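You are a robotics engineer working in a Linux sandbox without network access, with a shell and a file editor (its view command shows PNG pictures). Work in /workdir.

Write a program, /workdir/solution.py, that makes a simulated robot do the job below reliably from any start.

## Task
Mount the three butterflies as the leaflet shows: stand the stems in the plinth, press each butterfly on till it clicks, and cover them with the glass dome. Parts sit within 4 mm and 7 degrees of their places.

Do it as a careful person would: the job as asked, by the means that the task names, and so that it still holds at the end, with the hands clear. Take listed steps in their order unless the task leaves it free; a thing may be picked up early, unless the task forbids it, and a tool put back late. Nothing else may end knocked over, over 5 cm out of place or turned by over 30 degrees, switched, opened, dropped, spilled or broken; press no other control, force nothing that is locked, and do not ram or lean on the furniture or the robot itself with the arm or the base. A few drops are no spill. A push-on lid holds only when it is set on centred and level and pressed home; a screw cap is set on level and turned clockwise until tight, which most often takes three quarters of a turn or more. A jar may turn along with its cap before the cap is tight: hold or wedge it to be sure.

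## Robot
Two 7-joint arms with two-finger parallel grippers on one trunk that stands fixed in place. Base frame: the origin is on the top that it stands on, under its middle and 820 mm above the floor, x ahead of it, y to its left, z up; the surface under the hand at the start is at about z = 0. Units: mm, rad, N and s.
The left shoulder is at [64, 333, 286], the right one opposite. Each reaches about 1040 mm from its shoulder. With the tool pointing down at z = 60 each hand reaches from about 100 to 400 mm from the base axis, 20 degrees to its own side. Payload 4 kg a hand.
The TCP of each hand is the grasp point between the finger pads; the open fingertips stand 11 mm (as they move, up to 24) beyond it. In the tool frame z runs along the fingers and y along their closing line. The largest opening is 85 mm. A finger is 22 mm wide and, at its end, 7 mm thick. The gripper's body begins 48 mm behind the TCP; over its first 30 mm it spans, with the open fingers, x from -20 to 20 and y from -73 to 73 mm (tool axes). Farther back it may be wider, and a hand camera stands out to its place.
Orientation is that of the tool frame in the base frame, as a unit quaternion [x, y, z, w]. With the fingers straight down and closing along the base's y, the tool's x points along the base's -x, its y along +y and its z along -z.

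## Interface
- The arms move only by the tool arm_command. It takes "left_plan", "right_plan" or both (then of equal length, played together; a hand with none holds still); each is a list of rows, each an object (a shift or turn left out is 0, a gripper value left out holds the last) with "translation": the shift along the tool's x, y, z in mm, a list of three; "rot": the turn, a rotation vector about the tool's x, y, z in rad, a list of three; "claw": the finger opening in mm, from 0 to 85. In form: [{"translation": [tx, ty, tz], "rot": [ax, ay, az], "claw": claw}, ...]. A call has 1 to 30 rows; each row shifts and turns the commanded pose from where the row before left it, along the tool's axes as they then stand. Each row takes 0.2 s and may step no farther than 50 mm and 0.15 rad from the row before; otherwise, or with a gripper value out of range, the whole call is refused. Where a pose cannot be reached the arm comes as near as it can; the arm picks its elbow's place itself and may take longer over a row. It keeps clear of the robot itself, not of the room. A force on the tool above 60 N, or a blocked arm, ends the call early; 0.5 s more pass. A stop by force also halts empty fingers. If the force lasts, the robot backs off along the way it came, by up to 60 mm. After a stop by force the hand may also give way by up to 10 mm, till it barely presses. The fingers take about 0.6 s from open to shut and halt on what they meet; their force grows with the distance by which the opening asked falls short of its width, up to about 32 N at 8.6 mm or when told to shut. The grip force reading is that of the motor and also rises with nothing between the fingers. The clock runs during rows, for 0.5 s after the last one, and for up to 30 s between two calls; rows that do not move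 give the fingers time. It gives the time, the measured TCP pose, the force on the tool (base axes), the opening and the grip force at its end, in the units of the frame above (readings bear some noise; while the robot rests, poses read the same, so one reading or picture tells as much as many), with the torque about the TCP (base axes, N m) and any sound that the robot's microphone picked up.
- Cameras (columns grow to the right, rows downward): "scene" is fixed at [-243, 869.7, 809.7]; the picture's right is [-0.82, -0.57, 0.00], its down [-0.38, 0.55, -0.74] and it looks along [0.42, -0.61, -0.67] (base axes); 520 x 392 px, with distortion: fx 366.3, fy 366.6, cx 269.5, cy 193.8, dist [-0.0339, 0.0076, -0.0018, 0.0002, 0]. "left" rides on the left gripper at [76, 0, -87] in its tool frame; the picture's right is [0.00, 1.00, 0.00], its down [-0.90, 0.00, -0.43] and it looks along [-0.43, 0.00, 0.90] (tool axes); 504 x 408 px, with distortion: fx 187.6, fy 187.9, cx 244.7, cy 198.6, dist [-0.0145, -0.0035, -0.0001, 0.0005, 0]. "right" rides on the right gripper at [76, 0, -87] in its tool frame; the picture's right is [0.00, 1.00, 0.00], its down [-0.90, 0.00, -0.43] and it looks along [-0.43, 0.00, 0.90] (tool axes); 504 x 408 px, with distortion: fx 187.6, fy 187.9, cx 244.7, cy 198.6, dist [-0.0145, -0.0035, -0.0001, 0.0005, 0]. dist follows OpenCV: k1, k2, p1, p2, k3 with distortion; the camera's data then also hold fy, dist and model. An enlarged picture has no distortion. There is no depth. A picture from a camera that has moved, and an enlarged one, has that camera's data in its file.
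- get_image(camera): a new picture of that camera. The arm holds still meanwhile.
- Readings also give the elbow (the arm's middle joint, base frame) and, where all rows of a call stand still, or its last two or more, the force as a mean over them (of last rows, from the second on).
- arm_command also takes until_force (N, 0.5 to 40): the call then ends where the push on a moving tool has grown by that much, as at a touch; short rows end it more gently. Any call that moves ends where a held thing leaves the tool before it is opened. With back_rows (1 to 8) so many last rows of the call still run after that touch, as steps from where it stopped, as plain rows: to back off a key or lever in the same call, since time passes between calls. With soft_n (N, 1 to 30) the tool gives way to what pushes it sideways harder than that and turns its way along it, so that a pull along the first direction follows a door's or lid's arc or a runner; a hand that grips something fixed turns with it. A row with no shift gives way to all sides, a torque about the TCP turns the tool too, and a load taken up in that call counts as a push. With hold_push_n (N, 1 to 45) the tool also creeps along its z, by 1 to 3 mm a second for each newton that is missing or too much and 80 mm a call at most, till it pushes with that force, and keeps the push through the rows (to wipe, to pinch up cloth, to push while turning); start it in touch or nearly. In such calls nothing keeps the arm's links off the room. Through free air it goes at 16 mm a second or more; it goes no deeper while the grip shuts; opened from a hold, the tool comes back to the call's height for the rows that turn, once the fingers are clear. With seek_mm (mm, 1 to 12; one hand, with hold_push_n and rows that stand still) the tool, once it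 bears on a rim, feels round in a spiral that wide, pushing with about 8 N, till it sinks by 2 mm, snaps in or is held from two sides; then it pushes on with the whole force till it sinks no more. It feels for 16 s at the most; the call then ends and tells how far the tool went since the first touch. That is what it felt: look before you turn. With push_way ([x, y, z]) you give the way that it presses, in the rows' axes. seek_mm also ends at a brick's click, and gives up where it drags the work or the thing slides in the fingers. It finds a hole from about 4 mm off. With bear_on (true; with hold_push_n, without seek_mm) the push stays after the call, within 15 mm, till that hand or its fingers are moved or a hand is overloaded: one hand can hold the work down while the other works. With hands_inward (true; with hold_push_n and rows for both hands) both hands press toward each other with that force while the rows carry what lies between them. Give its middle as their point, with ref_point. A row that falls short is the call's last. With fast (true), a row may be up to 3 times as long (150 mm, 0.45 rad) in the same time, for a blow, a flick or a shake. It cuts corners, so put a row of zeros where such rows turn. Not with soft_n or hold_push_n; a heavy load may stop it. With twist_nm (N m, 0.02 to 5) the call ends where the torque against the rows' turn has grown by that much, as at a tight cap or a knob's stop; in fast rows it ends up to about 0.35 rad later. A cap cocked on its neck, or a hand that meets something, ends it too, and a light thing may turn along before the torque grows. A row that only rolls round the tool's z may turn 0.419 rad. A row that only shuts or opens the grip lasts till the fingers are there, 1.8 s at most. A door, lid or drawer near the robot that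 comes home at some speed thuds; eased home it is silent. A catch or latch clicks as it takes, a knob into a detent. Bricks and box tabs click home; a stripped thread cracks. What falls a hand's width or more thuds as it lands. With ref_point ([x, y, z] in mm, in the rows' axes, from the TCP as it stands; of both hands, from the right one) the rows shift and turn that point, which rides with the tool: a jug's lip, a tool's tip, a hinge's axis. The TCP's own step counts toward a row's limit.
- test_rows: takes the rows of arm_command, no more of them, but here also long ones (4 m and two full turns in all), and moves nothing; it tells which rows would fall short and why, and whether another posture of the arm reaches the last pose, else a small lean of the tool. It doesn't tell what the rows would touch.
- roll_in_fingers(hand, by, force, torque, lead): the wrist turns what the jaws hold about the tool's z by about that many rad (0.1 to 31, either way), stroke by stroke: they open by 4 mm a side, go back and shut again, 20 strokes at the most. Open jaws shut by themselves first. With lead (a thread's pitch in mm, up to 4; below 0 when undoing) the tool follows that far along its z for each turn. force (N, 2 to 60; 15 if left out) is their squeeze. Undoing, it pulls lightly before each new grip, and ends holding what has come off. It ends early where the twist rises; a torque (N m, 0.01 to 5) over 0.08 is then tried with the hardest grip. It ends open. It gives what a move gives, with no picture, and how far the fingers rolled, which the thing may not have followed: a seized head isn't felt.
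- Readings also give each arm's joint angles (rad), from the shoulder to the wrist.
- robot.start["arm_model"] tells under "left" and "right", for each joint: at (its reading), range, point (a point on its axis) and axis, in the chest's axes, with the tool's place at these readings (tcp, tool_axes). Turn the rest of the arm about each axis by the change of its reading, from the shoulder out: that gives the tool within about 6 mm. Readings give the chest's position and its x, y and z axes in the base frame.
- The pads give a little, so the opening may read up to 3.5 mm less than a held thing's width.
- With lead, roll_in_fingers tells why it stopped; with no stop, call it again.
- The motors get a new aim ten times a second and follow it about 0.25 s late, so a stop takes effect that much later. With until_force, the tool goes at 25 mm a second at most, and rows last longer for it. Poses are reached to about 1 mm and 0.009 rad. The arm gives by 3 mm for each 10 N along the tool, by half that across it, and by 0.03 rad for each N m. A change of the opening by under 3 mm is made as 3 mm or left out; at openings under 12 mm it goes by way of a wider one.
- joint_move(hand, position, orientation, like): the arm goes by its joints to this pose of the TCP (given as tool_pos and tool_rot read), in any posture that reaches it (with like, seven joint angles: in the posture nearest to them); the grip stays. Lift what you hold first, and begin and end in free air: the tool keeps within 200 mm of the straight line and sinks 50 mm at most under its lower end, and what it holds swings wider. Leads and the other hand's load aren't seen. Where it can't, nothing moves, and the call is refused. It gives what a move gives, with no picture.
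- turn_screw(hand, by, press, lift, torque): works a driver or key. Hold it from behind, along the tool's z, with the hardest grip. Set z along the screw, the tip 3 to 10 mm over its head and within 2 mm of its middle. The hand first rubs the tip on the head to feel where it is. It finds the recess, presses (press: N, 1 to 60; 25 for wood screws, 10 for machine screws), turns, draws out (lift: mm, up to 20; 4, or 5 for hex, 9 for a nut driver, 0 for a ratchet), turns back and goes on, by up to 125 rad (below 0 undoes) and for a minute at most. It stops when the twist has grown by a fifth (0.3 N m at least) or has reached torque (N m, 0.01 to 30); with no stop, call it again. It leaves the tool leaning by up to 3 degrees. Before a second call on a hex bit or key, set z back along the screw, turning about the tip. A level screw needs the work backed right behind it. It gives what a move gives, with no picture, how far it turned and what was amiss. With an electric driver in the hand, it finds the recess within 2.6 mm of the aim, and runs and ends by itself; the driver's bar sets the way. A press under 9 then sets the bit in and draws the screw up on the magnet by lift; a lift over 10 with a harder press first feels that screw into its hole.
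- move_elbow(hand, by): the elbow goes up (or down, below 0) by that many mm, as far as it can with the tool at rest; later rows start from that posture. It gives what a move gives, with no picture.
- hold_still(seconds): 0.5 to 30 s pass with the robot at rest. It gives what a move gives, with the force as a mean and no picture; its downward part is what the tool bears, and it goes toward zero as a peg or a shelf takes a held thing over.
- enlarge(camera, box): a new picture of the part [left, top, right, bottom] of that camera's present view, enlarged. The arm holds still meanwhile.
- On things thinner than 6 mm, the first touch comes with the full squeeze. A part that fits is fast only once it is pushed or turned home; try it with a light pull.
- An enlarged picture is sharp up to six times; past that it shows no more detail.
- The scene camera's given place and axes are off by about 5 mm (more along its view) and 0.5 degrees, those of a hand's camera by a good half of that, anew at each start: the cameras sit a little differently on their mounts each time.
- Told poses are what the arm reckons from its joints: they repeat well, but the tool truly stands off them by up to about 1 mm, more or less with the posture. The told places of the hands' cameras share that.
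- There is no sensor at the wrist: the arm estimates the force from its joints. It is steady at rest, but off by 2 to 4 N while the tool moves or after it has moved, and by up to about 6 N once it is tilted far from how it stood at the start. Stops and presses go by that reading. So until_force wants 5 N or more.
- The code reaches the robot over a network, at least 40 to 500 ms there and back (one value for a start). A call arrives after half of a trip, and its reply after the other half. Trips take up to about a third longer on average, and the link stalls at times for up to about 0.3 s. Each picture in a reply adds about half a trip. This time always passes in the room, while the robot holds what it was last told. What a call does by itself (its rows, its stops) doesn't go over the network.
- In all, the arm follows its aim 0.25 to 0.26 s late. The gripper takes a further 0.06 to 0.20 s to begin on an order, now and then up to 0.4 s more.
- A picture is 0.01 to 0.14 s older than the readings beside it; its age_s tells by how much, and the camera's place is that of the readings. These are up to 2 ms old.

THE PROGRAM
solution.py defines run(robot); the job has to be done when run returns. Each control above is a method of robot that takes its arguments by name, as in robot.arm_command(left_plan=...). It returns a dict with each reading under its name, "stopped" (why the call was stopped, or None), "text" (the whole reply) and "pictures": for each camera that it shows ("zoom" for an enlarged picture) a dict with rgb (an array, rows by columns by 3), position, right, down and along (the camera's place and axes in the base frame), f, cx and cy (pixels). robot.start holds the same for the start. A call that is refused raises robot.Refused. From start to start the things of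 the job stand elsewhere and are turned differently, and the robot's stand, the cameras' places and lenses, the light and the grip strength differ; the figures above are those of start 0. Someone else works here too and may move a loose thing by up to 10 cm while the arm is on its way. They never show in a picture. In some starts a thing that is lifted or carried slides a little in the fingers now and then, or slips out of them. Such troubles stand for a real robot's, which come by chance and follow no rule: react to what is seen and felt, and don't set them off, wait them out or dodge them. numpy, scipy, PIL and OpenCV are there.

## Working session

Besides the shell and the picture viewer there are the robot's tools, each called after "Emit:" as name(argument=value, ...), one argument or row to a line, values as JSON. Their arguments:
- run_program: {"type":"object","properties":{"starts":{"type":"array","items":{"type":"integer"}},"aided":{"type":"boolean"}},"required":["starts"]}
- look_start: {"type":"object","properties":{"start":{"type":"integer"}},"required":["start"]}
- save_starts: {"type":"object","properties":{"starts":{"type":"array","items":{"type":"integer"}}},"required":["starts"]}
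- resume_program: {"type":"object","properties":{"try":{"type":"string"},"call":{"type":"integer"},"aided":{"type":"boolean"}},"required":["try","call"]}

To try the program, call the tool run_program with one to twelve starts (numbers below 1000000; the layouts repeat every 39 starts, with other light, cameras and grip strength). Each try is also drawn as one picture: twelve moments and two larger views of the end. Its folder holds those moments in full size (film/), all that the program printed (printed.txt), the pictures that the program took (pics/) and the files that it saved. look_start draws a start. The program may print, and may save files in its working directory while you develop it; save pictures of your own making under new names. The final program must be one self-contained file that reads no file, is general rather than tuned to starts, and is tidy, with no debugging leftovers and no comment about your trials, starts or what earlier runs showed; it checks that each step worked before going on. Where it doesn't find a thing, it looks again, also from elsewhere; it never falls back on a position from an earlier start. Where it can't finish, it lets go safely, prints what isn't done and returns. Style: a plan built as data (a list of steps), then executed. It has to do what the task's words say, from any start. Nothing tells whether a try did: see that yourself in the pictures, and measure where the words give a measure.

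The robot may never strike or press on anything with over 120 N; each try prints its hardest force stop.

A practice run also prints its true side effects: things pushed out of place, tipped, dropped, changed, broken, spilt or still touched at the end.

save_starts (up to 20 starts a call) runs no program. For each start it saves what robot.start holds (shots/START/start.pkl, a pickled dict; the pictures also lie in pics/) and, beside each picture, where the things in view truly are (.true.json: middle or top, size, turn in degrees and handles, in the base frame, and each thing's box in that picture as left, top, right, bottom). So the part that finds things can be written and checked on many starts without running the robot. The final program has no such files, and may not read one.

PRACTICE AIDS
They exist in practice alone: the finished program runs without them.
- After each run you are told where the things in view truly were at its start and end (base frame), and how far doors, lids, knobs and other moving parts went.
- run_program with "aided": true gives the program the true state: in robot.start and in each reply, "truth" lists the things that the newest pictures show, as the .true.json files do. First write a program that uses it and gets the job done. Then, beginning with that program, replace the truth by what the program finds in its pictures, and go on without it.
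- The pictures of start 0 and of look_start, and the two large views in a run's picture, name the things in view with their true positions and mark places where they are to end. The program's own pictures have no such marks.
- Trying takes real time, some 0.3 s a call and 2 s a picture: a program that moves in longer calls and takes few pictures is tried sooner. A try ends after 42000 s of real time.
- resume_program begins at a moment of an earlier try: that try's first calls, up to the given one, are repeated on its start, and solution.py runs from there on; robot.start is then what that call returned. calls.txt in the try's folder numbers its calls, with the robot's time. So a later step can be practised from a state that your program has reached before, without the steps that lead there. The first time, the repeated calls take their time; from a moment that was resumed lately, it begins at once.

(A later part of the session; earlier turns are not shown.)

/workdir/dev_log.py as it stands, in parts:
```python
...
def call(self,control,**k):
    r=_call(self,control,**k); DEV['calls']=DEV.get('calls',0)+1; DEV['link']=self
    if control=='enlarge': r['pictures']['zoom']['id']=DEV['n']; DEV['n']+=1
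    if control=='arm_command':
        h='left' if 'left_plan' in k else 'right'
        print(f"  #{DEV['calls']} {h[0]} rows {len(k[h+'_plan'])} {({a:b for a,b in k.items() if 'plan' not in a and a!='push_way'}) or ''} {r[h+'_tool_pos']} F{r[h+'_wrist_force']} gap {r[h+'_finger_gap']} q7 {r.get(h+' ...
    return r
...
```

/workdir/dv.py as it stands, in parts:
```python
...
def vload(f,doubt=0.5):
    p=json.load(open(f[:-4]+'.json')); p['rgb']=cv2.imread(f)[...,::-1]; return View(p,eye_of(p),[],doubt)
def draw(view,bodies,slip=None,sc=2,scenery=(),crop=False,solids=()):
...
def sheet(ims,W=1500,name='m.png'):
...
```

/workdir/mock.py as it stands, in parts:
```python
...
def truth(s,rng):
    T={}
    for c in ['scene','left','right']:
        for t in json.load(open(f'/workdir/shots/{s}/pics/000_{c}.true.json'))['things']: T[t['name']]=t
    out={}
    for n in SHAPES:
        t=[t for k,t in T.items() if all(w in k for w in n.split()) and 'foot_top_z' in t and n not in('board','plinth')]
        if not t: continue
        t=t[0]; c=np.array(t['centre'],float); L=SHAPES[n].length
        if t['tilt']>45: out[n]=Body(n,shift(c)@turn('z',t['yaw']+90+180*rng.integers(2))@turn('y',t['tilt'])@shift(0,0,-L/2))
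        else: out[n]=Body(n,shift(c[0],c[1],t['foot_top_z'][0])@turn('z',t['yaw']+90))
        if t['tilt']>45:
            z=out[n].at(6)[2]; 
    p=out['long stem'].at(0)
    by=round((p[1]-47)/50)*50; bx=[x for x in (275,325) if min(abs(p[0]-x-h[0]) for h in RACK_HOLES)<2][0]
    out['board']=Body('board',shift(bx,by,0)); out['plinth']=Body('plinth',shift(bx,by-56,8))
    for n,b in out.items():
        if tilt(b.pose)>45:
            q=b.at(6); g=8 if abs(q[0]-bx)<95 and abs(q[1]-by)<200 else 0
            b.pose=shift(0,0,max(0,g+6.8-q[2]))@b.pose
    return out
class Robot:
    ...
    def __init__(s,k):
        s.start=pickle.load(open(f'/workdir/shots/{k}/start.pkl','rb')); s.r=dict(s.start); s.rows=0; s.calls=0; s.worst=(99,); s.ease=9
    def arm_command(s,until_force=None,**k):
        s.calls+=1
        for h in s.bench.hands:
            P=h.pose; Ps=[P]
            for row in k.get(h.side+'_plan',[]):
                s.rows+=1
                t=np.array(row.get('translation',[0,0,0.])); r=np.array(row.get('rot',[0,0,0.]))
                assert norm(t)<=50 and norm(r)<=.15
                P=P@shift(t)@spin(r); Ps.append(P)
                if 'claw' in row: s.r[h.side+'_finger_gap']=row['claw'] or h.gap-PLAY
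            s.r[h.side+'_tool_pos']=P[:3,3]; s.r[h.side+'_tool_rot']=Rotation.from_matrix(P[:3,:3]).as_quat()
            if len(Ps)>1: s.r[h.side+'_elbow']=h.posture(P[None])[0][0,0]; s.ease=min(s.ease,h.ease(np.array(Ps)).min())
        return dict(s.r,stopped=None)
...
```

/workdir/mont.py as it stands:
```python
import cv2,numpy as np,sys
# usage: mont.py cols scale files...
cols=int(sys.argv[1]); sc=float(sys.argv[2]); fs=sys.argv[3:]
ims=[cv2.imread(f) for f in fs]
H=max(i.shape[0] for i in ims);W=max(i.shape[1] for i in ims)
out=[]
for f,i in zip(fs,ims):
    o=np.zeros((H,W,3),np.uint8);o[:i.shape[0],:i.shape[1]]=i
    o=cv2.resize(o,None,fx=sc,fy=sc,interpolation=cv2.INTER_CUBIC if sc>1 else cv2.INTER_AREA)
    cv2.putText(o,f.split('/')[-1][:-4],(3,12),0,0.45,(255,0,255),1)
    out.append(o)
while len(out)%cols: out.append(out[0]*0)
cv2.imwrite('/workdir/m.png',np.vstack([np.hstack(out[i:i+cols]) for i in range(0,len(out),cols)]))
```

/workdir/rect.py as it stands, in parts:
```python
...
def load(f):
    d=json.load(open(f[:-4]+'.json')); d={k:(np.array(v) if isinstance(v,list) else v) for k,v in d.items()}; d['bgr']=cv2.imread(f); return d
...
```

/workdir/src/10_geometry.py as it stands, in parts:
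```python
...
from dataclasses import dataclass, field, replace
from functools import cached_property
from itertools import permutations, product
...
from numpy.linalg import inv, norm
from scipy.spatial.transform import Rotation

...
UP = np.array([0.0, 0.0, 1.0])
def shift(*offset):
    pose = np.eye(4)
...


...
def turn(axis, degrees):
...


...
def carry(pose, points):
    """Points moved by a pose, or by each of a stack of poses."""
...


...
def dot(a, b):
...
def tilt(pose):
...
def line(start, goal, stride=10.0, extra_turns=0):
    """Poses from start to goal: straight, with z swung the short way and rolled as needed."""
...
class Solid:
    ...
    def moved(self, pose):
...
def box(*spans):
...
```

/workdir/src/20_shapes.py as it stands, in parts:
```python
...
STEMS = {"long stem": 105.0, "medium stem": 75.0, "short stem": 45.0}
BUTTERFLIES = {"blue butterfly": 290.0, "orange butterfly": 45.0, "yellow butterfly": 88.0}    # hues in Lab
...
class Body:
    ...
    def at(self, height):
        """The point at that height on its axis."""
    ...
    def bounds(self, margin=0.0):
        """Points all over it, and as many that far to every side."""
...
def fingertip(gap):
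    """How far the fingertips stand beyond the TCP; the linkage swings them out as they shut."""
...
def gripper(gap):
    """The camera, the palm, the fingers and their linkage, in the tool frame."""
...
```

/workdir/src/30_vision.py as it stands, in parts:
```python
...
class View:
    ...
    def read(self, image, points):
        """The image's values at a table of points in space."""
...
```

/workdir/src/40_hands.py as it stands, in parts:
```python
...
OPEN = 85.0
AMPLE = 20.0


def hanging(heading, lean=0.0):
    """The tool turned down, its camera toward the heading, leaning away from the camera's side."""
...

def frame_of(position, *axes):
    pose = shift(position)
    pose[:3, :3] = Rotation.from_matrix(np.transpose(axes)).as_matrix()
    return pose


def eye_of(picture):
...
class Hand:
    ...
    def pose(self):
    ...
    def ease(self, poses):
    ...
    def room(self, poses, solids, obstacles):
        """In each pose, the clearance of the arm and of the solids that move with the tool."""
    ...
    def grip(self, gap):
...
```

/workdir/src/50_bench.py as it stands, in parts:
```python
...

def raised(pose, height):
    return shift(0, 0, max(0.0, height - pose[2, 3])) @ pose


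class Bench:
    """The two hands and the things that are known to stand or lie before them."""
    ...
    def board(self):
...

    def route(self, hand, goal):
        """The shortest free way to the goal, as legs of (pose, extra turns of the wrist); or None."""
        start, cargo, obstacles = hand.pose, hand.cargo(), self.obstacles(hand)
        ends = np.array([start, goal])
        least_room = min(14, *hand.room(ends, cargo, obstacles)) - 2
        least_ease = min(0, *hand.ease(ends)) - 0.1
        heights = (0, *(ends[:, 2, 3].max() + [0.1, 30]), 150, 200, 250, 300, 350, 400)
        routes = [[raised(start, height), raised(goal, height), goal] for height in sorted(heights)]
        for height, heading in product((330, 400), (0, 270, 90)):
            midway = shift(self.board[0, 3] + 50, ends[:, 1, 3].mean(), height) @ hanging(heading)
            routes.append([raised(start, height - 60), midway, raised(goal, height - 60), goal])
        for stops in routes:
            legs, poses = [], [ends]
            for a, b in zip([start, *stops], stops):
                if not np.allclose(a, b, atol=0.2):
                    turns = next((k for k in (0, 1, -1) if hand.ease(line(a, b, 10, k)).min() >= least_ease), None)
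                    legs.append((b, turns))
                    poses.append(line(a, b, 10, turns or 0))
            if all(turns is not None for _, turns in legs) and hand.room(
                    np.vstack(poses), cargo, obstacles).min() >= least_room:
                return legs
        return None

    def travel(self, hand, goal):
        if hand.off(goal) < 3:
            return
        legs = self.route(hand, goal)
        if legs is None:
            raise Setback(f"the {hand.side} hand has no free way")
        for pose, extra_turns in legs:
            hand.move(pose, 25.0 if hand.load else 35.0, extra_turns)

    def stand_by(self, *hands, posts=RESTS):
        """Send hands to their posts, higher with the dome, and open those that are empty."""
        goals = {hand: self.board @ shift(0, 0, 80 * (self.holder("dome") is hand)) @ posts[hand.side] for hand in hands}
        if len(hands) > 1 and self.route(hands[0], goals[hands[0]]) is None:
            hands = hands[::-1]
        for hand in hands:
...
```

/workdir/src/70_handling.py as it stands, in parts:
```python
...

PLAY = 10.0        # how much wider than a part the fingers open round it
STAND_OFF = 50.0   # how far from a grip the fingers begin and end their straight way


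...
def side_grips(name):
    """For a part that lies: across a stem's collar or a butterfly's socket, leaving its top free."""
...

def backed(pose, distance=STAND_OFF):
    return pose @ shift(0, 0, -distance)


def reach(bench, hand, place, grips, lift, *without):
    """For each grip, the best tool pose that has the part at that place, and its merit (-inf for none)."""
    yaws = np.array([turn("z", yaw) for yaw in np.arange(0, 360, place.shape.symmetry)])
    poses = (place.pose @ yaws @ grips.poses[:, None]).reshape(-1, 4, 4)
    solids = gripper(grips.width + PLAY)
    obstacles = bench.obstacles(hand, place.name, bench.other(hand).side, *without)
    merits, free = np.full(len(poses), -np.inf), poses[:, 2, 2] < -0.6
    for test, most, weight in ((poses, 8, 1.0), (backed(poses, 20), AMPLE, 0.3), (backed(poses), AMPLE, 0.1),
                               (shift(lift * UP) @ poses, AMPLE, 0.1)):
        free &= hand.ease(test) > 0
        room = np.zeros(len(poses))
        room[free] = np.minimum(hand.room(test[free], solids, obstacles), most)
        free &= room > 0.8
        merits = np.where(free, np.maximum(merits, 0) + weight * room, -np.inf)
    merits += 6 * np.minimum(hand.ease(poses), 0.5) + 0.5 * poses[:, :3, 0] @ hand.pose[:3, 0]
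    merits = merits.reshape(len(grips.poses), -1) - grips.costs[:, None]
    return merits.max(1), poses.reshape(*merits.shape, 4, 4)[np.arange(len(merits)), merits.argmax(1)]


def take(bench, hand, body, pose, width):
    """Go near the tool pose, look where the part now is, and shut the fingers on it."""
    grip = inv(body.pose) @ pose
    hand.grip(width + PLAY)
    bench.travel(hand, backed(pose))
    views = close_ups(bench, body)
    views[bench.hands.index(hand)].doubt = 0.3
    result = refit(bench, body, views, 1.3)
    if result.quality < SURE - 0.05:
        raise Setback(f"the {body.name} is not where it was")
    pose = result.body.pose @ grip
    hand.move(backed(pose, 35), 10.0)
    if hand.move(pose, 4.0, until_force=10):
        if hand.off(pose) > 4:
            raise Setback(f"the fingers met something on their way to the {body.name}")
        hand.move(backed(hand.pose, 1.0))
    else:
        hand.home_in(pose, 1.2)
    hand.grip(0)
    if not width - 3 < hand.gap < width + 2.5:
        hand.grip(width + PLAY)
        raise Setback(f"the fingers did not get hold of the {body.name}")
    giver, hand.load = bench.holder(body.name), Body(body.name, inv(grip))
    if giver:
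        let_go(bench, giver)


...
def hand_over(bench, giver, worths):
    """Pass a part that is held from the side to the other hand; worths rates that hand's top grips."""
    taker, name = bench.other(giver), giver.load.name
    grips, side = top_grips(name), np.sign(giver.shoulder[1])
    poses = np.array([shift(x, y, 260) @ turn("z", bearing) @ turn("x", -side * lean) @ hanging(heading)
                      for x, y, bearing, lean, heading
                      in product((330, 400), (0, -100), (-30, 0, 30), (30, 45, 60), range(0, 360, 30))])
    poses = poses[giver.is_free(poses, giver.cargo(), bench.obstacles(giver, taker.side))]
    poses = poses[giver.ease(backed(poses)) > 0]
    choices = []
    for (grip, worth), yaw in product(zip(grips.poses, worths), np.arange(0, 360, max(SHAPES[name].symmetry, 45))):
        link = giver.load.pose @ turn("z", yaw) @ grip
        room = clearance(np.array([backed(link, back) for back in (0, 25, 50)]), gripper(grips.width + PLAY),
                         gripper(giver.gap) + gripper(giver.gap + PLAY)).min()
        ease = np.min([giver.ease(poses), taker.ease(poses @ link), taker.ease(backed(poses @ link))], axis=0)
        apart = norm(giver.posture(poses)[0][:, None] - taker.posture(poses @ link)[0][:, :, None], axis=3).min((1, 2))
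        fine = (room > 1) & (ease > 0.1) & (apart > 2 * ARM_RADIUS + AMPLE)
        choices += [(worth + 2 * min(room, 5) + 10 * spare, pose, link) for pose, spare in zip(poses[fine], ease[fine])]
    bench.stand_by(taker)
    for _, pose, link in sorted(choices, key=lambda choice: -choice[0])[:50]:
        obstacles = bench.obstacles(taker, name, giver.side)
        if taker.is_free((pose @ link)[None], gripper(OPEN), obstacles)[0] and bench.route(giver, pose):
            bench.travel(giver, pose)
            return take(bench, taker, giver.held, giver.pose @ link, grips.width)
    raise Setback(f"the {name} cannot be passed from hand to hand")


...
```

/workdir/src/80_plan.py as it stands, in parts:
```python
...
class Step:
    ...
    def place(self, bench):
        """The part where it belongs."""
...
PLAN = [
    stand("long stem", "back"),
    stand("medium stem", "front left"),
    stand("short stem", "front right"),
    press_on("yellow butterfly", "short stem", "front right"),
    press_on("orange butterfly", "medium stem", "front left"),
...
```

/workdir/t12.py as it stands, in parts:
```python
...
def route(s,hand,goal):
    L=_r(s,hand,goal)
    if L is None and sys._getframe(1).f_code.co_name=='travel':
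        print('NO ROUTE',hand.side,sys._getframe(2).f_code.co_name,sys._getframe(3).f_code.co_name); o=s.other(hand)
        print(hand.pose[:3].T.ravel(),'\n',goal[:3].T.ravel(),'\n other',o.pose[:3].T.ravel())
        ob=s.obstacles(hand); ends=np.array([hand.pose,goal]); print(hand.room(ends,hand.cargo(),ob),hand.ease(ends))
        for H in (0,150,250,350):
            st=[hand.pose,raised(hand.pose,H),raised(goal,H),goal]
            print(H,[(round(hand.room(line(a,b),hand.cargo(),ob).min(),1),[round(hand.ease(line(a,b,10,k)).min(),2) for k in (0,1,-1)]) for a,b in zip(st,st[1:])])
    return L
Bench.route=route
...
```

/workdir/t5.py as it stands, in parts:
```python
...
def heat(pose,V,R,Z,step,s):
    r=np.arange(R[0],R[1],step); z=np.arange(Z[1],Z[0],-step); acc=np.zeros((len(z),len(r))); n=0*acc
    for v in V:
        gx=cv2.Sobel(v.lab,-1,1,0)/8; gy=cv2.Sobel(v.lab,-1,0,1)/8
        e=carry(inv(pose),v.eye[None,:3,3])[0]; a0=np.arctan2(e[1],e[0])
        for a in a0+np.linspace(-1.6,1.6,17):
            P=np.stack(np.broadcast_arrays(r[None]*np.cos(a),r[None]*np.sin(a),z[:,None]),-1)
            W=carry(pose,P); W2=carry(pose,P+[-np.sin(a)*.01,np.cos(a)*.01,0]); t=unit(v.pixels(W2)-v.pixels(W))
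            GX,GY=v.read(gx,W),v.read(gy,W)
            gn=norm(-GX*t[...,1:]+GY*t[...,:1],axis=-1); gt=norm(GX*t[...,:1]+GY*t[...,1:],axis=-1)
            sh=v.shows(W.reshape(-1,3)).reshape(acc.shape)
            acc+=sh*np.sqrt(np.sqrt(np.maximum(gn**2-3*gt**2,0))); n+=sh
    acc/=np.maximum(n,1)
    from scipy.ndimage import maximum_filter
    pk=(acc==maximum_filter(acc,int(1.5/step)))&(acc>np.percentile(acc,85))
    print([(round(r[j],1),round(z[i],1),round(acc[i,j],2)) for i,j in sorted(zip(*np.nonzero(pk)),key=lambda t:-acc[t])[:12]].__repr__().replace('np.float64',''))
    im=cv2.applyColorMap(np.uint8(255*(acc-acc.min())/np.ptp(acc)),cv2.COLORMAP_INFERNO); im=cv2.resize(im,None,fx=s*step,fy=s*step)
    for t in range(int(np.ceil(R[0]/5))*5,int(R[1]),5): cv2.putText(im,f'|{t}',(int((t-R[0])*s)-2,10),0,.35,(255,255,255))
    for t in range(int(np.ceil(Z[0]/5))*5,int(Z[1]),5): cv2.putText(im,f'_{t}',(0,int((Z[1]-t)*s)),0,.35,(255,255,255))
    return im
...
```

View /workdir/runs/016_start3/film.png

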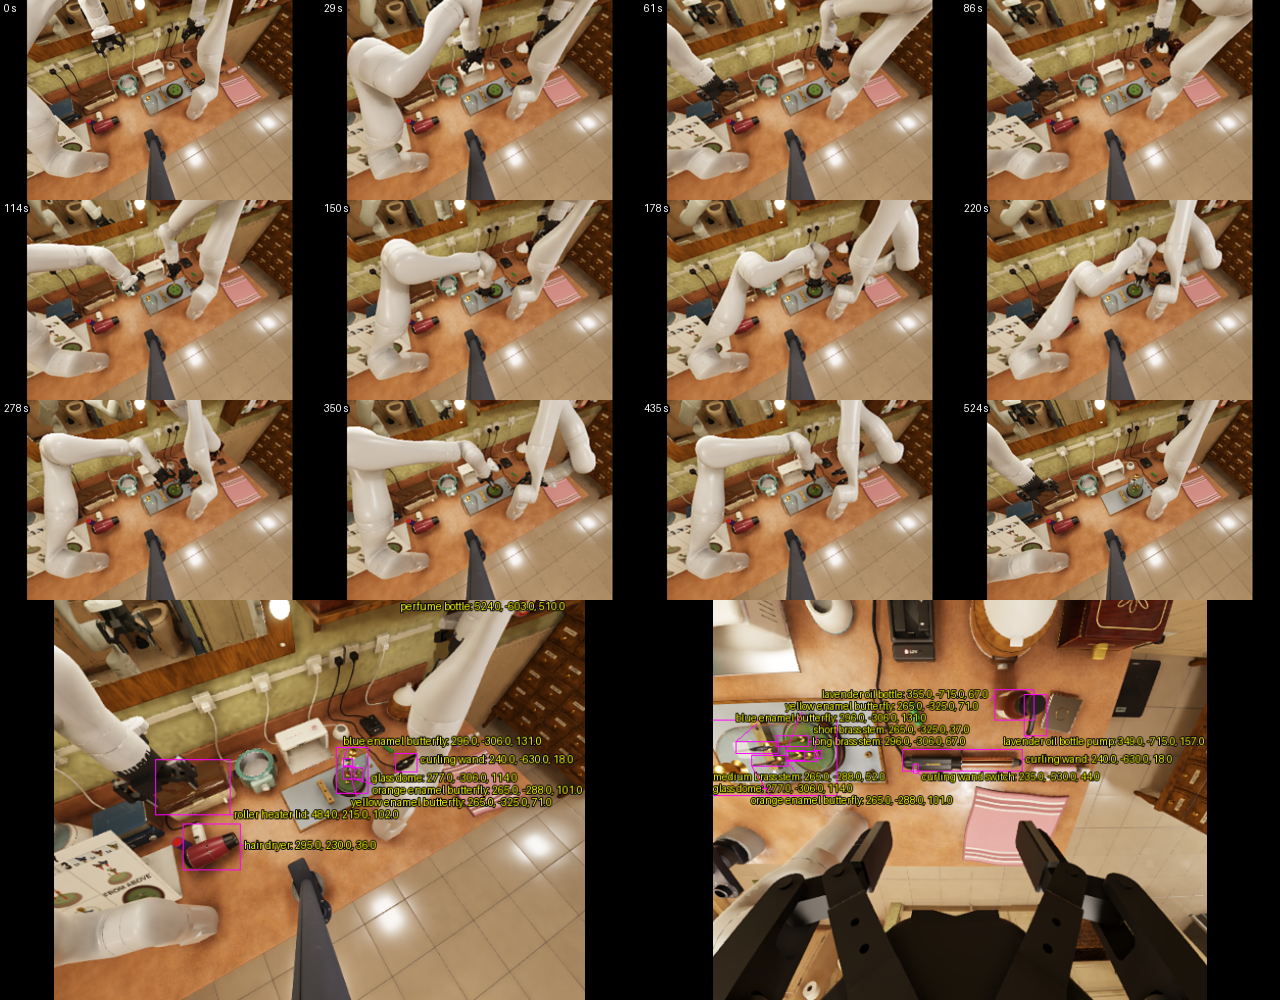

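```bash
cd /workdir && python3 - <<'E'
s=open('src/50_bench.py').read()
a=s.index("    def route("); b=s.index("    def travel(")
s=s[:a]+'''    def route(self, hand, goal):
        """The shortest free way to the goal, as legs of (pose, extra turns of the wrist); or None."""
        ends, cargo, obstacles = np.array([hand.pose, goal]), hand.cargo(), self.obstacles(hand)
        end_rooms, least_ease = hand.room(ends, cargo, obstacles), min(-0.05, *(hand.ease(ends) - 0.03))

        def fits(poses):
            is_near = norm(poses[:, None, :3, 3] - ends[:, :3, 3], axis=2) < 90
            needed = np.where(is_near, np.minimum(end_rooms - 2, 14), 14).min(1)
            return hand.room(poses, cargo, obstacles) >= needed

        @cache
        def wrist_turns(a, b):
            turns = next((k for k in (0, 1, -1) if hand.ease(line(stops[a], stops[b], 10, k)).min() >= least_ease), None)
            return turns if turns is not None and fits(line(stops[a], stops[b], 10, turns)).all() else None

        middle = ends[:, :3, 3].mean(0)
        stops = np.array([shift(lift * UP) @ backed(end, back) for end in ends
                          for lift, back in product((40, 90, 160, 240, 0), (0, 60, 140)) if lift or back]
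                         + [shift(self.board[0, 3] + 50, middle[1] + aside, 340) @ hanging(heading)
                            for aside, heading in product((-120, 0, 120), (0, 90, 270))])
        stops = np.vstack([ends, stops[(hand.ease(stops) >= least_ease) & fits(stops)]])
        lengths = 40 + norm(stops[:, None, :3, 3] - stops[:, :3, 3], axis=2) + 60 * norm(
            stops[:, None, :3, :3] - stops[:, :3, :3], axis=(2, 3))
        for _ in range(120):
            distances, onward = dijkstra(lengths, indices=1, return_predecessors=True)
            if distances[0] == np.inf:
                break
            path = [0]
            while path[-1] != 1:
                path.append(onward[path[-1]])
            blocked = next(((a, b) for a, b in zip(path, path[1:]) if wrist_turns(a, b) is None), None)
            if blocked is None:
                return [(stops[b], wrist_turns(a, b)) for a, b in zip(path, path[1:])]
            lengths[blocked] = lengths[blocked[::-1]] = np.inf
        return None

'''+s[b:]
s=s.replace('''def raised(pose, height):
    return shift(0, 0, max(0.0, height - pose[2, 3])) @ pose


''','')
open('src/50_bench.py','w').write(s)
s=open('src/70_handling.py').read()
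s=s.replace('''def backed(pose, distance=STAND_OFF):
    return pose @ shift(0, 0, -distance)


''','').replace('''STAND_OFF = 50.0   # how far from a grip the fingers begin and end their straight way
''','').replace("PLAY = 10.0        #","PLAY = 10.0    #")
open('src/70_handling.py','w').write(s)
s=open('src/40_hands.py').read()
s=s.replace('''AMPLE = 20.0

''','''AMPLE = 20.0        # as much room as is ever needed
STAND_OFF = 50.0    # how far from a grip the fingers begin and end their straight way

''',1)
s=s.replace('''def frame_of(''','''def backed(pose, distance=STAND_OFF):
    return pose @ shift(0, 0, -distance)


def frame_of(''',1)
open('src/40_hands.py','w').write(s)
s=open('src/10_geometry.py').read()
s=s.replace("from functools import cached_property","from functools import cache, cached_property").replace("from scipy.spatial","from scipy.sparse.csgraph import dijkstra\nfrom scipy.spatial")
open('src/10_geometry.py','w').write(s)
s=open('t12.py').read()
s=s[:s.index("        for H in")]+s[s.index("    return L"):]
open('t12.py','w').write(s)
E
cat > t13.py <<'E'
from mock import *
# lying parts: feasibility of a side grip, for both senses of the axis
class Z:
    def __init__(s,v): s.v=v
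    def integers(s,n): return s.v
seen=set()
for k in range(39):
    for sign in (0,1):
        T=truth(k,Z(sign)); R=Robot(k); b=Bench(R); b.things=dict(T)
        for n,body in T.items():
            if tilt(body.pose)>45:
                rel=inv(T['board'].pose)@body.pose
                m=[reach(b,h,body,side_grips(n),23)[0].max() for h in b.hands]; m2=[reach(b,h,body,side_grips(n),23,'dome')[0].max() for h in b.hands]
                print(k,sign,T['board'].at(0)[:2],n[:6],rel[:3,3],'axis',(rel[:3,2]*10).round(),'tilt',round(tilt(rel)),np.array(m),np.array(m2))
E
./build.sh; (python3 t13.py > o1.txt 2>&1 & python3 t12.py 0 3 > o2.txt 2>&1; wait; cat o2.txt; cat o1.txt) | sed 's/np.float64//g; s/  */ /g' | cut -c1-300
```

```text
1426 solution.py
0 [ 275. -250.] r:long(10) l:medium(0) l:short(10) r:yellow(30) r:dome(0) put_down l:orange(4) hand_over r:orange(58) l:blue(20) r:dome(10) OK calls 151 rows 1276 ease -0.06 cpu 27
3 [ 275. -250.] r:long(10) l:medium(0) l:short(0) r:yellow(30) l:orange(20) l:blue(20) r:dome(10) OK calls 126 rows 1023 ease 0.04 cpu 24
0 0 [ 275. -250.] orange [-112.3 52.7 17.3] axis [10. -0. -2.] tilt 104 [18. 9.] [20.8 17.9]
0 1 [ 275. -250.] orange [-69.7 51.3 17.3] axis [-10. 0. -2.] tilt 104 [-inf -inf] [15.2 -inf]
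1 0 [ 275. -250.] blue b [ -59.5 -161.3 14.5] axis [-6. 8. 1.] tilt 87 [-inf -inf] [-inf -inf]
1 1 [ 275. -250.] blue b [ -86.5 -126.7 14.5] axis [ 6. -8. 1.] tilt 87 [14.2 -inf] [14.2 -inf]
2 0 [ 275. -250.] blue b [ -99.5 -152. 16.4] axis [10. -1. -2.] tilt 99 [12.8 11.5] [12.8 11.5]
2 1 [ 275. -250.] blue b [ -56.5 -158. 16.4] axis [-10. 1. -2.] tilt 99 [-inf -inf] [-inf -inf]
5 0 [ 275. -250.] blue b [ -66.9 -204.9 22.2] axis [-3. 9. -3.] tilt 109 [16.7 -inf] [16.7 -inf]
5 1 [ 275. -250.] blue b [ -79.1 -165.1 22.2] axis [ 3. -9. -3.] tilt 109 [-inf -inf] [-inf -inf]
6 0 [ 275. -250.] blue b [66.2 72.9 14.7] axis [10. 1. 0.] tilt 89 [12.7 -inf] [12.7 -inf]
6 0 [ 275. -250.] yellow [-65.1 -81.7 14.7] axis [-10. -1. 0.] tilt 89 [-inf -inf] [-inf -inf]
6 1 [ 275. -250.] blue b [109.8 79.1 9.6] axis [-10. -1. 0.] tilt 89 [ 9.8 -inf] [ 9.8 -inf]
6 1 [ 275. -250.] yellow [-108.9 -86.3 10.6] axis [10. 1. 0.] tilt 89 [13.9 -inf] [13.9 -inf]
7 0 [ 325. -250.] blue b [ -83.8 -208.7 15.8] axis [ 0. 10. -2.] tilt 100 [12. 7.2] [12. 7.2]
7 1 [ 325. -250.] blue b [ -82.2 -165.3 15.8] axis [ -0. -10. -2.] tilt 100 [-inf -inf] [-inf -inf]
8 0 [ 325. -200.] blue b [ -97.9 -181.2 18.9] axis [ 8. 6. -2.] tilt 103 [16.7 13.3] [16.7 13.3]
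8 1 [ 325. -200.] blue b [ -64.1 -154.8 18.9] axis [-8. -6. -2.] tilt 103 [-inf -inf] [-inf -inf]
9 0 [ 325. -250.] blue b [ -94.2 -178.3 14.7] axis [ 9. -5. 0.] tilt 89 [-inf 8.5] [-inf 8.5]
9 1 [ 325. -250.] blue b [ -55.8 -199.7 14.7] axis [-9. 5. 0.] tilt 89 [-inf -inf] [-inf -inf]
10 0 [ 325. -200.] blue b [-62.5 107.5 15.7] axis [-9. 3. -1.] tilt 97 [11.7 12.3] [15.9 13.4]
10 1 [ 325. -200.] blue b [-103.5 122.5 15.7] axis [ 9. -3. -1.] tilt 97 [15.5 12.7] [16. 14.4]
11 0 [ 275. -250.] blue b [-81. 25.2 15.7] axis [ 0. 10. -1.] tilt 97 [ 10. -inf] [ 11. -inf]
11 1 [ 275. -250.] blue b [-81. 68.8 15.7] axis [ -0. -10. -1.] tilt 97 [-inf -inf] [ 10. -inf]
14 0 [ 275. -250.] blue b [ -78. -126.2 15.7] axis [ -0. -10. -1.] tilt 97 [13.5 -inf] [13.5 -inf]
14 1 [ 275. -250.] blue b [ -78. -169.8 15.7] axis [ 0. 10. -1.] tilt 97 [-inf -inf] [-inf -inf]
15 0 [ 275. -250.] orange [110.4 -58.1 16.9] axis [-10. -1. -2.] tilt 103 [16.9 12.8] [16.9 12.8]
15 1 [ 275. -250.] orange [ 67.6 -61.9 16.9] axis [10. 1. -2.] tilt 103 [-inf -inf] [-inf -inf]
16 0 [ 275. -250.] blue b [ -78. -170.1 14.7] axis [-7. 7. 0.] tilt 89 [-inf -inf] [-inf -inf]
16 0 [ 275. -250.] yellow [-71. 73.1 15.7] axis [-7. 7. -1.] tilt 97 [15.6 8.3] [15.6 10.7]
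16 1 [ 275. -250.] blue b [-108. -137.9 9.6] axis [ 7. -7. 0.] tilt 89 [-inf -inf] [-inf -inf]
16 1 [ 275. -250.] yellow [-103. 102.9 15.7] axis [ 7. -7. -1.] tilt 97 [17. 9.9] [17. 11.]
17 0 [ 275. -250.] orange [89.9 69.5 15.7] axis [-5. -9. -1.] tilt 97 [10.7 -inf] [10.7 -inf]
17 1 [ 275. -250.] orange [70.1 30.5 15.7] axis [ 5. 9. -1.] tilt 97 [-inf -inf] [-inf -inf]
22 0 [ 275. -250.] blue b [ -71.9 -138.9 15.8] axis [ -3. -10. -0.] tilt 92 [12.9 -inf] [12.9 -inf]
22 1 [ 275. -250.] blue b [ -84.1 -181.1 15.8] axis [ 3. 10. -0.] tilt 92 [-inf -inf] [-inf -inf]
25 0 [ 275. -250.] blue b [102.8 89.2 15.8] axis [-9. 4. -2.] tilt 100 [13.7 11. ] [13.7 11.9]
25 1 [ 275. -250.] blue b [ 63.2 106.8 15.8] axis [ 9. -4. -2.] tilt 100 [ 3.5 -inf] [6.3 8.3]
31 0 [ 275. -250.] orange [-114.1 -88. 19.9] axis [ 9. 0. -4.] tilt 114 [20.7 17.2] [20.7 17.2]
31 1 [ 275. -250.] orange [-73.9 -88. 19.9] axis [-9. 0. -4.] tilt 114 [-inf -inf] [-inf -inf]
32 0 [ 275. -250.] yellow [107.2 54.2 16.2] axis [-9. 4. -2.] tilt 101 [13.6 12.6] [13.6 12.6]
32 1 [ 275. -250.] yellow [68.8 73.8 16.2] axis [ 9. -4. -2.] tilt 101 [-inf -inf] [-inf -inf]
34 0 [ 275. -250.] blue b [-113.9 9.3 20.3] axis [ 9. 0. -4.] tilt 115 [21.5 17.1] [21.5 17.9]
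34 1 [ 275. -250.] blue b [-74.1 10.7 20.3] axis [-9. -0. -4.] tilt 115 [16.9 -inf] [16.9 -inf]
35 0 [ 275. -250.] blue b [-68.5 68.6 14.7] axis [-10. -2. 0.] tilt 89 [-inf -inf] [12.9 -inf]
35 0 [ 275. -250.] yellow [-70.1 -79.2 14.7] axis [-10. -3. 0.] tilt 89 [-inf -inf] [-inf -inf]
35 1 [ 275. -250.] blue b [-111.5 59.4 9.6] axis [10. 2. 0.] tilt 89 [12.6 -inf] [14.3 10.9]
35 1 [ 275. -250.] yellow [-111.9 -92.8 9.6] axis [10. 3. 0.] tilt 89 [13.4 -inf] [13.4 -inf]
37 0 [ 275. -250.] blue b [ -77.1 -172.1 14.6] axis [-4. 9. 0.] tilt 88 [-inf -inf] [-inf -inf]
37 1 [ 275. -250.] blue b [ -94.9 -131.9 14.6] axis [ 4. -9. 0.] tilt 88 [13.7 -inf] [13.7 -inf]
```

```bash
cd /workdir && cat > t14.py <<'E'
from mock import *
import dv
class Z:
    def __init__(s,v): s.v=v
    def integers(s,n): return s.v
signs={}; ims=[]
for k in range(39):
    T=[truth(k,Z(s)) for s in (0,1)]
    for n,body in T[0].items():
        if tilt(body.pose)>45:
            d=pickle.load(open(f'shots/{k}/start.pkl','rb')); best=[]
            for c in ('left','right'):
                p=d['pictures'][c]; eye=eye_of(p)
                def px(P):
                    L=carry(inv(eye),P); r=L[:,:2]/L[:,2:]; q=dot(r,r)[:,None]; return np.array([p['cx'],p['cy']])+p['f']*r*(1+q*p['dist'][0]+q*q*p['dist'][1])
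                u=px(np.array([T[0][n].at(0),T[1][n].at(0)])); m=u.mean(0)
                if 15<m[0]<490 and 15<m[1]<395:
                    M=np.float32([[4,0,70-4*m[0]],[0,4,70-4*m[1]]]); im=cv2.warpAffine(p['rgb'][...,::-1].copy(),M,(140,140),flags=cv2.INTER_CUBIC)
                    for s in (0,1): cv2.putText(im,str(s),tuple(np.int32((u[s]-m)*5.5+[66,74]).tolist()),0,.45,(255,0,255),2)
                    cv2.putText(im,f'{k}{n[0]}',(0,14),0,.5,(0,255,0),2); best.append((-im.astype(float).mean()*0-norm(u[0]-u[1])*(im[50:90,50:90].mean()>45),im))
            ims+=[b[1] for b in sorted(best,key=lambda b:b[0])][:2]
dv.sheet(ims,1440)
E
python3 t14.py
```

```text
(no output)
```

View /workdir/m.png

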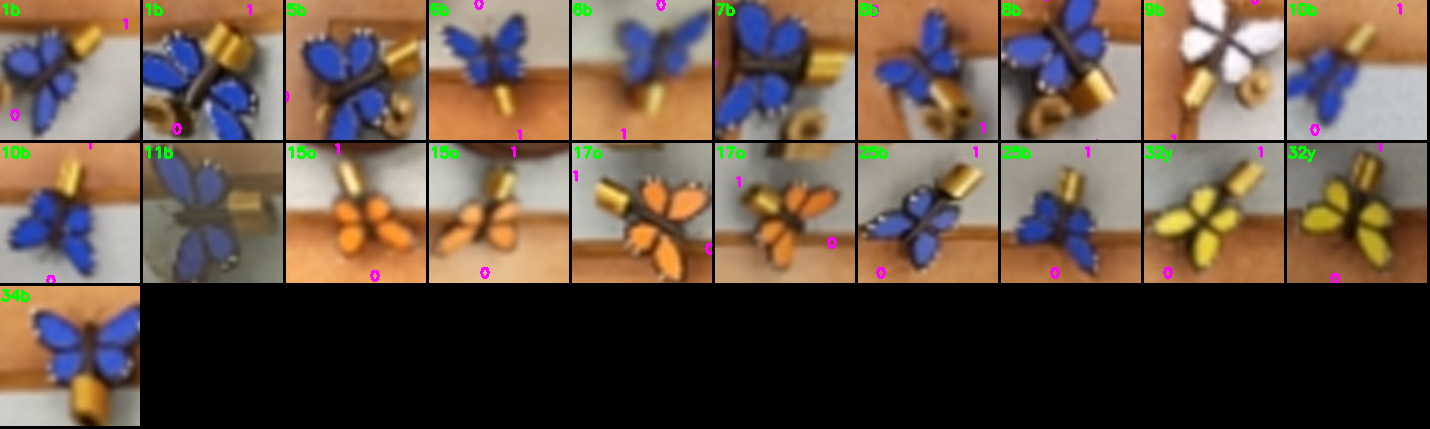

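```bash
cd /workdir && python3 - <<'E'
s=open('src/70_handling.py').read()
a=s.index("PLAY = 10.0"); b=s.index("def reach(")
s=s[:a]+'''PLAY = 10.0    # how much wider than a part the fingers open round it, where there is room


@dataclass
class Grips:
    """Ways to hold a part: the tool's poses in its frame, the drawback of each, and the fingers' gaps."""
    poses: np.ndarray
    costs: np.ndarray
    width: float
    opening: float


def top_grips(name):
    """From above, with the tool leaning across its closing line; a butterfly is held by its faces."""
    leans = np.arange(-40, 41, 10)
    if name in STEMS:
        floor, width = max(34, STEMS[name] - 22), 6.0
    elif name in BUTTERFLIES:
        floor, width = 16, 4.8
    else:
        floor, width, leans = 161, 24.0, np.arange(-20, 21, 10)
    poses = [shift(0, 0, floor + 6 * np.tan(np.radians(abs(lean)))) @ hanging(90, lean)
             @ shift(0, 0, -fingertip(width)) for lean in leans]
    return Grips(np.array(poses), (leans / 20) ** 2, width, width + PLAY)


def grips_across(width, rolls, ways):
    """Grips across the axis.  A way gives the height on the axis, the tool's pitch toward the part's top,
    the spot on the fingertips' edge that goes there, how far that spot passes the axis, and a cost."""
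    poses, costs = [], []
    for (height, pitch, spot, depth, cost), roll, flip in product(ways, rolls, (0, 180)):
        poses.append(shift(0, 0, height) @ turn("z", roll) @ shift(depth, 0, 0) @ turn("y", 90 + pitch)
                     @ shift(spot, 0, -fingertip(width)) @ turn("z", flip))
        costs.append(cost + np.hypot(roll, pitch) / 15)
    return Grips(np.array(poses), np.array(costs), width, width + 6.5)


def side_grips(name):
    """For a part that lies: across a stem's collar, a butterfly's socket, or the tips of its wings.

    A square grip leaves the top free for the other hand; one with a finger's corner only serves to move it.
    """
    middle, spot, rolls = (26.5, 8, [0]) if name in STEMS else (6, 5.5, range(-24, 25, 8))
    square = [(middle, pitch, spot, 3, 0) for pitch in range(-25, 6, 5)]
    corner = [(middle - 2 * (pitch < 0), pitch, 9 * np.sign(pitch), 3, 10) for pitch in (-40, -32, -25, 10, 20, 30, 40)]
    families = [grips_across(12.6, rolls, square + corner)]
    if name in BUTTERFLIES:
        ways = [(41, pitch, spot, depth, 18 - 2 * depth) for pitch in range(-40, 41, 5) for depth in (2, 3, 4.5)
                for spot in {8 * np.sign(pitch), 0}]
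        families.append(grips_across(44.0, (-8, -4, 0, 4, 8), ways))
    return families


def present_grip(hand):
    return Grips(inv(hand.load.pose)[None], np.zeros(1), hand.gap, hand.gap + PLAY)


'''+s[b:]
s=s.replace("    solids = gripper(grips.width + PLAY)\n","    solids = gripper(grips.opening)\n")
s=s.replace("def take(bench, hand, body, pose, width):","def take(bench, hand, body, pose, grips):")
s=s.replace("hand.grip(width + PLAY)","hand.grip(grips.opening)")
s=s.replace("if not width - 3 < hand.gap < width + 2.5:","if not -3.5 < hand.gap - grips.width < 3:")
s=s.replace("gripper(grips.width + PLAY)","gripper(grips.opening)")
s=s.replace("giver.pose @ link, grips.width)","giver.pose @ link, grips)")
open('src/70_handling.py','w').write(s)
s=open('mock.py').read()
s=s.replace("180*rng.integers(2)","180")
a=s.index("    for n,b in out.items():\n        if tilt"); b=s.index("    return out")
s=s[:a]+s[b:]
s=s.replace("row['claw'] or h.gap-PLAY","row['claw'] or (h.gap-PLAY if min(abs(h.gap-w) for w in (16,14.8,34))<.01 else h.gap-6.5)")
open('mock.py','w').write(s)
E
cat > t13.py <<'E'
from mock import *
for k in range(39):
    T=truth(k,None); R=Robot(k); b=Bench(R); b.things=dict(T)
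    for st in PLAN[:3]: b.things[st.part]=st.place(b)
    for st in PLAN[3:6]:
        n=st.part; body=T[n]
        if tilt(body.pose)>45:
            rel=inv(T['board'].pose)@body.pose; out=[]; t=time.time()
            for g in side_grips(n):
                for h in b.hands:
                    m,P=reach(b,h,body,g,23,'dome'); i=m.argmax(); G_=g.poses[i]
                    out.append(f"{m[i]:.0f}(c{g.costs[i]:.0f} p{-np.degrees(np.arcsin(G_[2,2])):.0f})" if m[i]>-99 else '-')
            print(k,T['board'].at(0)[:2],n[:4],rel[:3,3].round(),'axis',(rel[:3,2]*10).round(),'low',round(body.bounds()[:,2].min()),' '.join(out),round(time.time()-t))
        b.things[n]=st.place(b)
E
python3 t13.py | sed 's/np.float64//g; s/  */ /g' | cut -c1-300
```

```text
0 [ 275. -250.] oran [-70. 51. 17.] axis [-10. 0. -2.] low 5 15(c1 p-10) 2(c12 p-32) 6(c10 p-20) -1(c12 p-40) 1
1 [ 275. -250.] blue [ -87. -127. 14.] axis [ 6. -8. 1.] low 9 13(c0 p-0) 1(c12 p30) 3(c10 p-10) 2(c11 p30) 2
2 [ 275. -250.] blue [ -56. -158. 16.] axis [-10. 1. -2.] low 8 - - - -6(c16 p-35) 1
5 [ 275. -250.] blue [ -79. -165. 22.] axis [ 3. -9. -3.] low 6 - - - - 0
6 [ 275. -250.] yell [-109. -86. 11.] axis [10. 1. 0.] low 6 14(c1 p5) -2(c12 p30) -3(c12 p5) - 2
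6 [ 275. -250.] blue [110. 79. 10.] axis [-10. -1. 0.] low 5 5(c11 p20) -1(c12 p20) -1(c14 p5) - 1
7 [ 325. -250.] blue [ -82. -165. 16.] axis [ -0. -10. -2.] low 7 - - 1(c11 p-35) -3(c9 p5) 1
8 [ 325. -200.] blue [ -64. -155. 19.] axis [-8. -6. -2.] low 7 - - 3(c10 p-15) - 1
9 [ 325. -250.] blue [ -56. -200. 14.] axis [-9. 5. 0.] low 9 - - -9(c15 p20) 3(c10 p-10) 1
10 [ 325. -200.] blue [-104. 122. 16.] axis [ 9. -3. -1.] low 9 16(c0 p-5) 14(c0 p-0) -0(c14 p-5) -2(c14 p5) 1
11 [ 275. -250.] blue [-81. 69. 16.] axis [ -0. -10. -1.] low 9 15(c0 p-5) 3(c13 p-40) -2(c10 p-10) - 1
14 [ 275. -250.] blue [ -78. -170. 16.] axis [ 0. 10. -1.] low 9 - - 0(c12 p5) - 1
15 [ 275. -250.] oran [ 68. -62. 17.] axis [10. 1. -2.] low 5 -1(c12 p-25) - -7(c16 p-25) - 1
16 [ 275. -250.] yell [-103. 103. 16.] axis [ 7. -7. -1.] low 9 16(c1 p5) 11(c1 p-5) -0(c14 p-5) - 1
16 [ 275. -250.] blue [-108. -138. 10.] axis [ 7. -7. 0.] low 5 - - -9(c15 p-10) -5(c14 p25) 1
17 [ 275. -250.] oran [70. 31. 16.] axis [ 5. 9. -1.] low 9 - - -9(c14 p-35) - 2
22 [ 275. -250.] blue [ -84. -181. 16.] axis [ 3. 10. -0.] low 11 -2(c11 p20) -4(c13 p-40) 3(c10 p15) - 2
25 [ 275. -250.] blue [ 63. 107. 16.] axis [ 9. -4. -2.] low 7 15(c1 p-10) 14(c1 p-10) - - 1
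31 [ 275. -250.] oran [-74. -88. 20.] axis [-9. 0. -4.] low 1 8(c12 p-25) - -2(c14 p-30) - 1
32 [ 275. -250.] yell [69. 74. 16.] axis [ 9. -4. -2.] low 6 0(c12 p-25) -2(c12 p-25) -6(c14 p-30) -5(c16 p-35) 1
34 [ 275. -250.] blue [-74. 11. 20.] axis [-9. -0. -4.] low 0 17(c1 p-20) 7(c2 p-25) -1(c14 p-30) - 1
35 [ 275. -250.] yell [-112. -93. 10.] axis [10. 3. 0.] low 5 13(c1 p5) - -2(c14 p5) - 2
35 [ 275. -250.] blue [-112. 59. 10.] axis [10. 2. 0.] low 5 14(c0 p5) 10(c1 p5) -3(c14 p5) - 1
37 [ 275. -250.] blue [ -95. -132. 14.] axis [ 4. -9. 0.] low 10 13(c0 p-0) 1(c12 p30) 1(c10 p-10) 1(c11 p25) 1
```

```bash
cd /workdir && cat > t15.py <<'E'
from mock import *
import collections
D=collections.defaultdict(list)
for k in range(39):
    B=truth(k,None)['board'].at(0); T={}
    for c in ['scene','left','right']:
        for t in json.load(open(f'/workdir/shots/{k}/pics/000_{c}.true.json'))['things']: T[t['name']]=t
    for n,t in T.items():
        if 'centre' in t and not any(w in n for w in ('stem','butterfly','dome','plug')): D[n].append(np.r_[np.array(t['centre'])-B,t.get('size',[0,0,0]),t.get('yaw',0)])
for n,v in D.items():
    v=np.array(v); print(n,len(v),v[:,:3].min(0),v[:,:3].max(0),v[0,3:])
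E
python3 t15.py | sed 's/  */ /g'; ls runs/016_start3/pics | head -5; python3 mont.py 2 1.4 runs/016_start3/pics/$(ls runs/016_start3/pics | grep png | grep zoom | sed -n 1p) runs/016_start3/pics/$(ls runs/016_start3/pics | grep png | grep zoom| sed -n 2p)
```

```text
curling wand cord 10 [ 225. -197. 49.] [ 225. -196. 49.] [0. 0. 0. 0.]
nail lamp button 4 [230. -25. 109.] [230. -25. 109.] [0. 0. 0. 0.]
rechargeable cell 1 [ 66. -281. 8.] [ 66. -281. 8.] [ 17. 50. 17. -70.]
battery charger cord 5 [ 324. -239. 86.] [ 325. -239. 86.] [0. 0. 0. 0.]
perfume bottle 23 [ 249. -408. 510.] [ 268. -216. 521.] [ 40. 23. 82. -89.]
wax heat dial 7 [112. 240. 40.] [112. 240. 40.] [0. 0. 0. 0.]
wax warmer 6 [200. 240. 38.] [200. 240. 38.] [172. 158. 75. -90.]
lavender oil bottle pump 24 [ 74. -465. 157.] [ 74. -465. 157.] [0. 0. 0. 0.]
oil diffuser lid 15 [ 215. -450. 108.] [ 215. -450. 108.] [0. 0. 0. 0.]
lavender oil bottle 8 [ 80. -465. 67.] [ 80. -465. 67.] [ 44. 44. 133. -90.]
ring box 10 [ 275. -121. 497.] [ 275. -121. 497.] [100. 72. 33. -88.]
nail lamp cord 8 [328. 108. 81.] [328. 109. 81.] [0. 0. 0. 0.]
wax warmer cord 5 [329. 311. 83.] [329. 311. 83.] [0. 0. 0. 0.]
make-up lamp switch 8 [343. 10. 375.] [343. 10. 375.] [0. 0. 0. 0.]
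diffuser button 3 [ 143. -450. 21.] [ 143. -450. 21.] [0. 0. 0. 0.]
curling wand switch 2 [ -40. -280. 44.] [ -40. -280. 44.] [0. 0. 0. 0.]
roller heater switch 1 [140. 390. 28.] [140. 390. 28.] [0. 0. 0. 0.]
sprung minus contact 1 [ 190. -290. 24.] [ 190. -290. 24.] [0. 0. 0. 0.]
oil diffuser 2 [ 212. -450. 45.] [ 212. -450. 45.] [123. 129. 90. -90.]
oil diffuser cord 5 [ 328. -379. 83.] [ 328. -379. 83.] [0. 0. 0. 0.]
perfume bottle stopper 3 [ 249. -353. 544.] [ 268. -217. 558.] [ 20. 20. 24. -98.]
battery charger 2 [ 203. -290. 14.] [ 203. -290. 14.] [ 75. 100. 28. -90.]
nail lamp 1 [210. 30. 53.] [210. 30. 53.] [190. 140. 105. -90.]
ring box lid 1 [ 274. -121. 519.] [ 274. -121. 519.] [0. 0. 0. 0.]
000_left.json
000_left.png
000_right.json
000_right.png
000_scene.json
```

View /workdir/m.png

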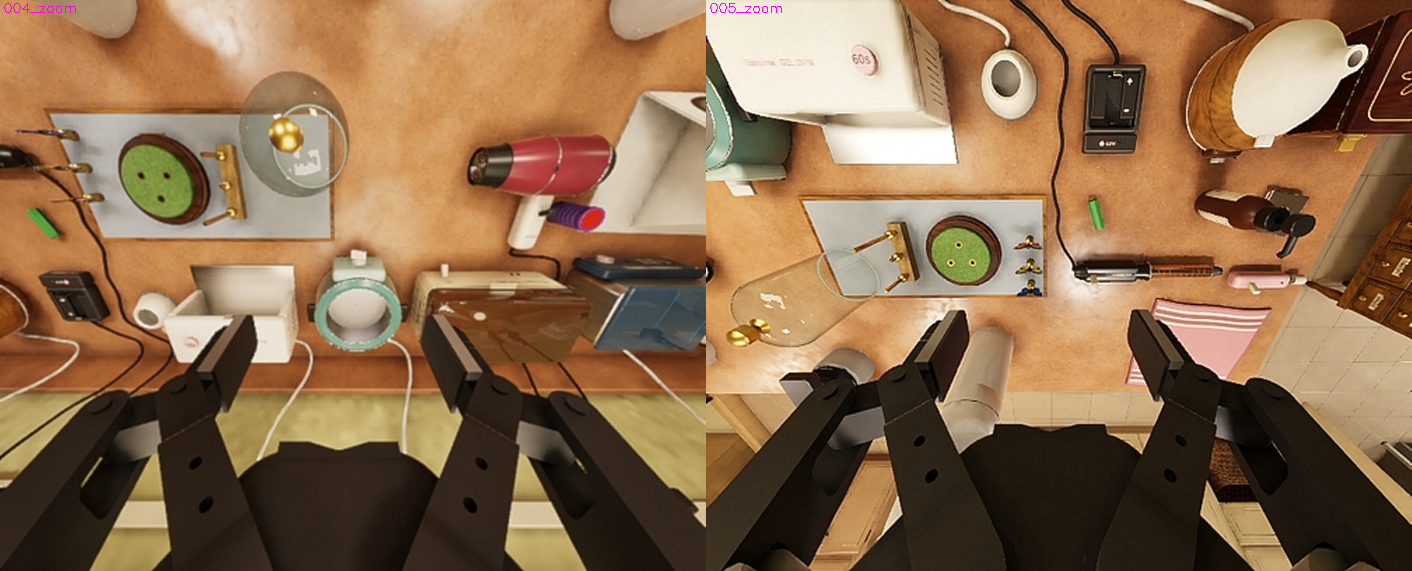

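```bash
cd /workdir && cat > t16.py <<'E'
from dv import *
ims=[]
B=shift(275,-250,0)
for f in ('004','005'):
    v=vload(f'runs/016_start3/pics/{f}_zoom.png')
    S=[box((135,400),(-900,1200),(0,10)),box((172,280),(-70,130),(0,112)),box((108,400),(160,330),(0,85)),box((160,260),(-160,-80),(0,80)),box((150,260),(-330,-250),(0,35))]
    im=draw(v,[],solids=[s.moved(B) for s in S[1:]],sc=3); ims.append(im[450:900,200:950] if f=='004' else im[0:480,0:1000])
sheet(ims,1800)
E
python3 t16.py
```

```text
(no output)
```

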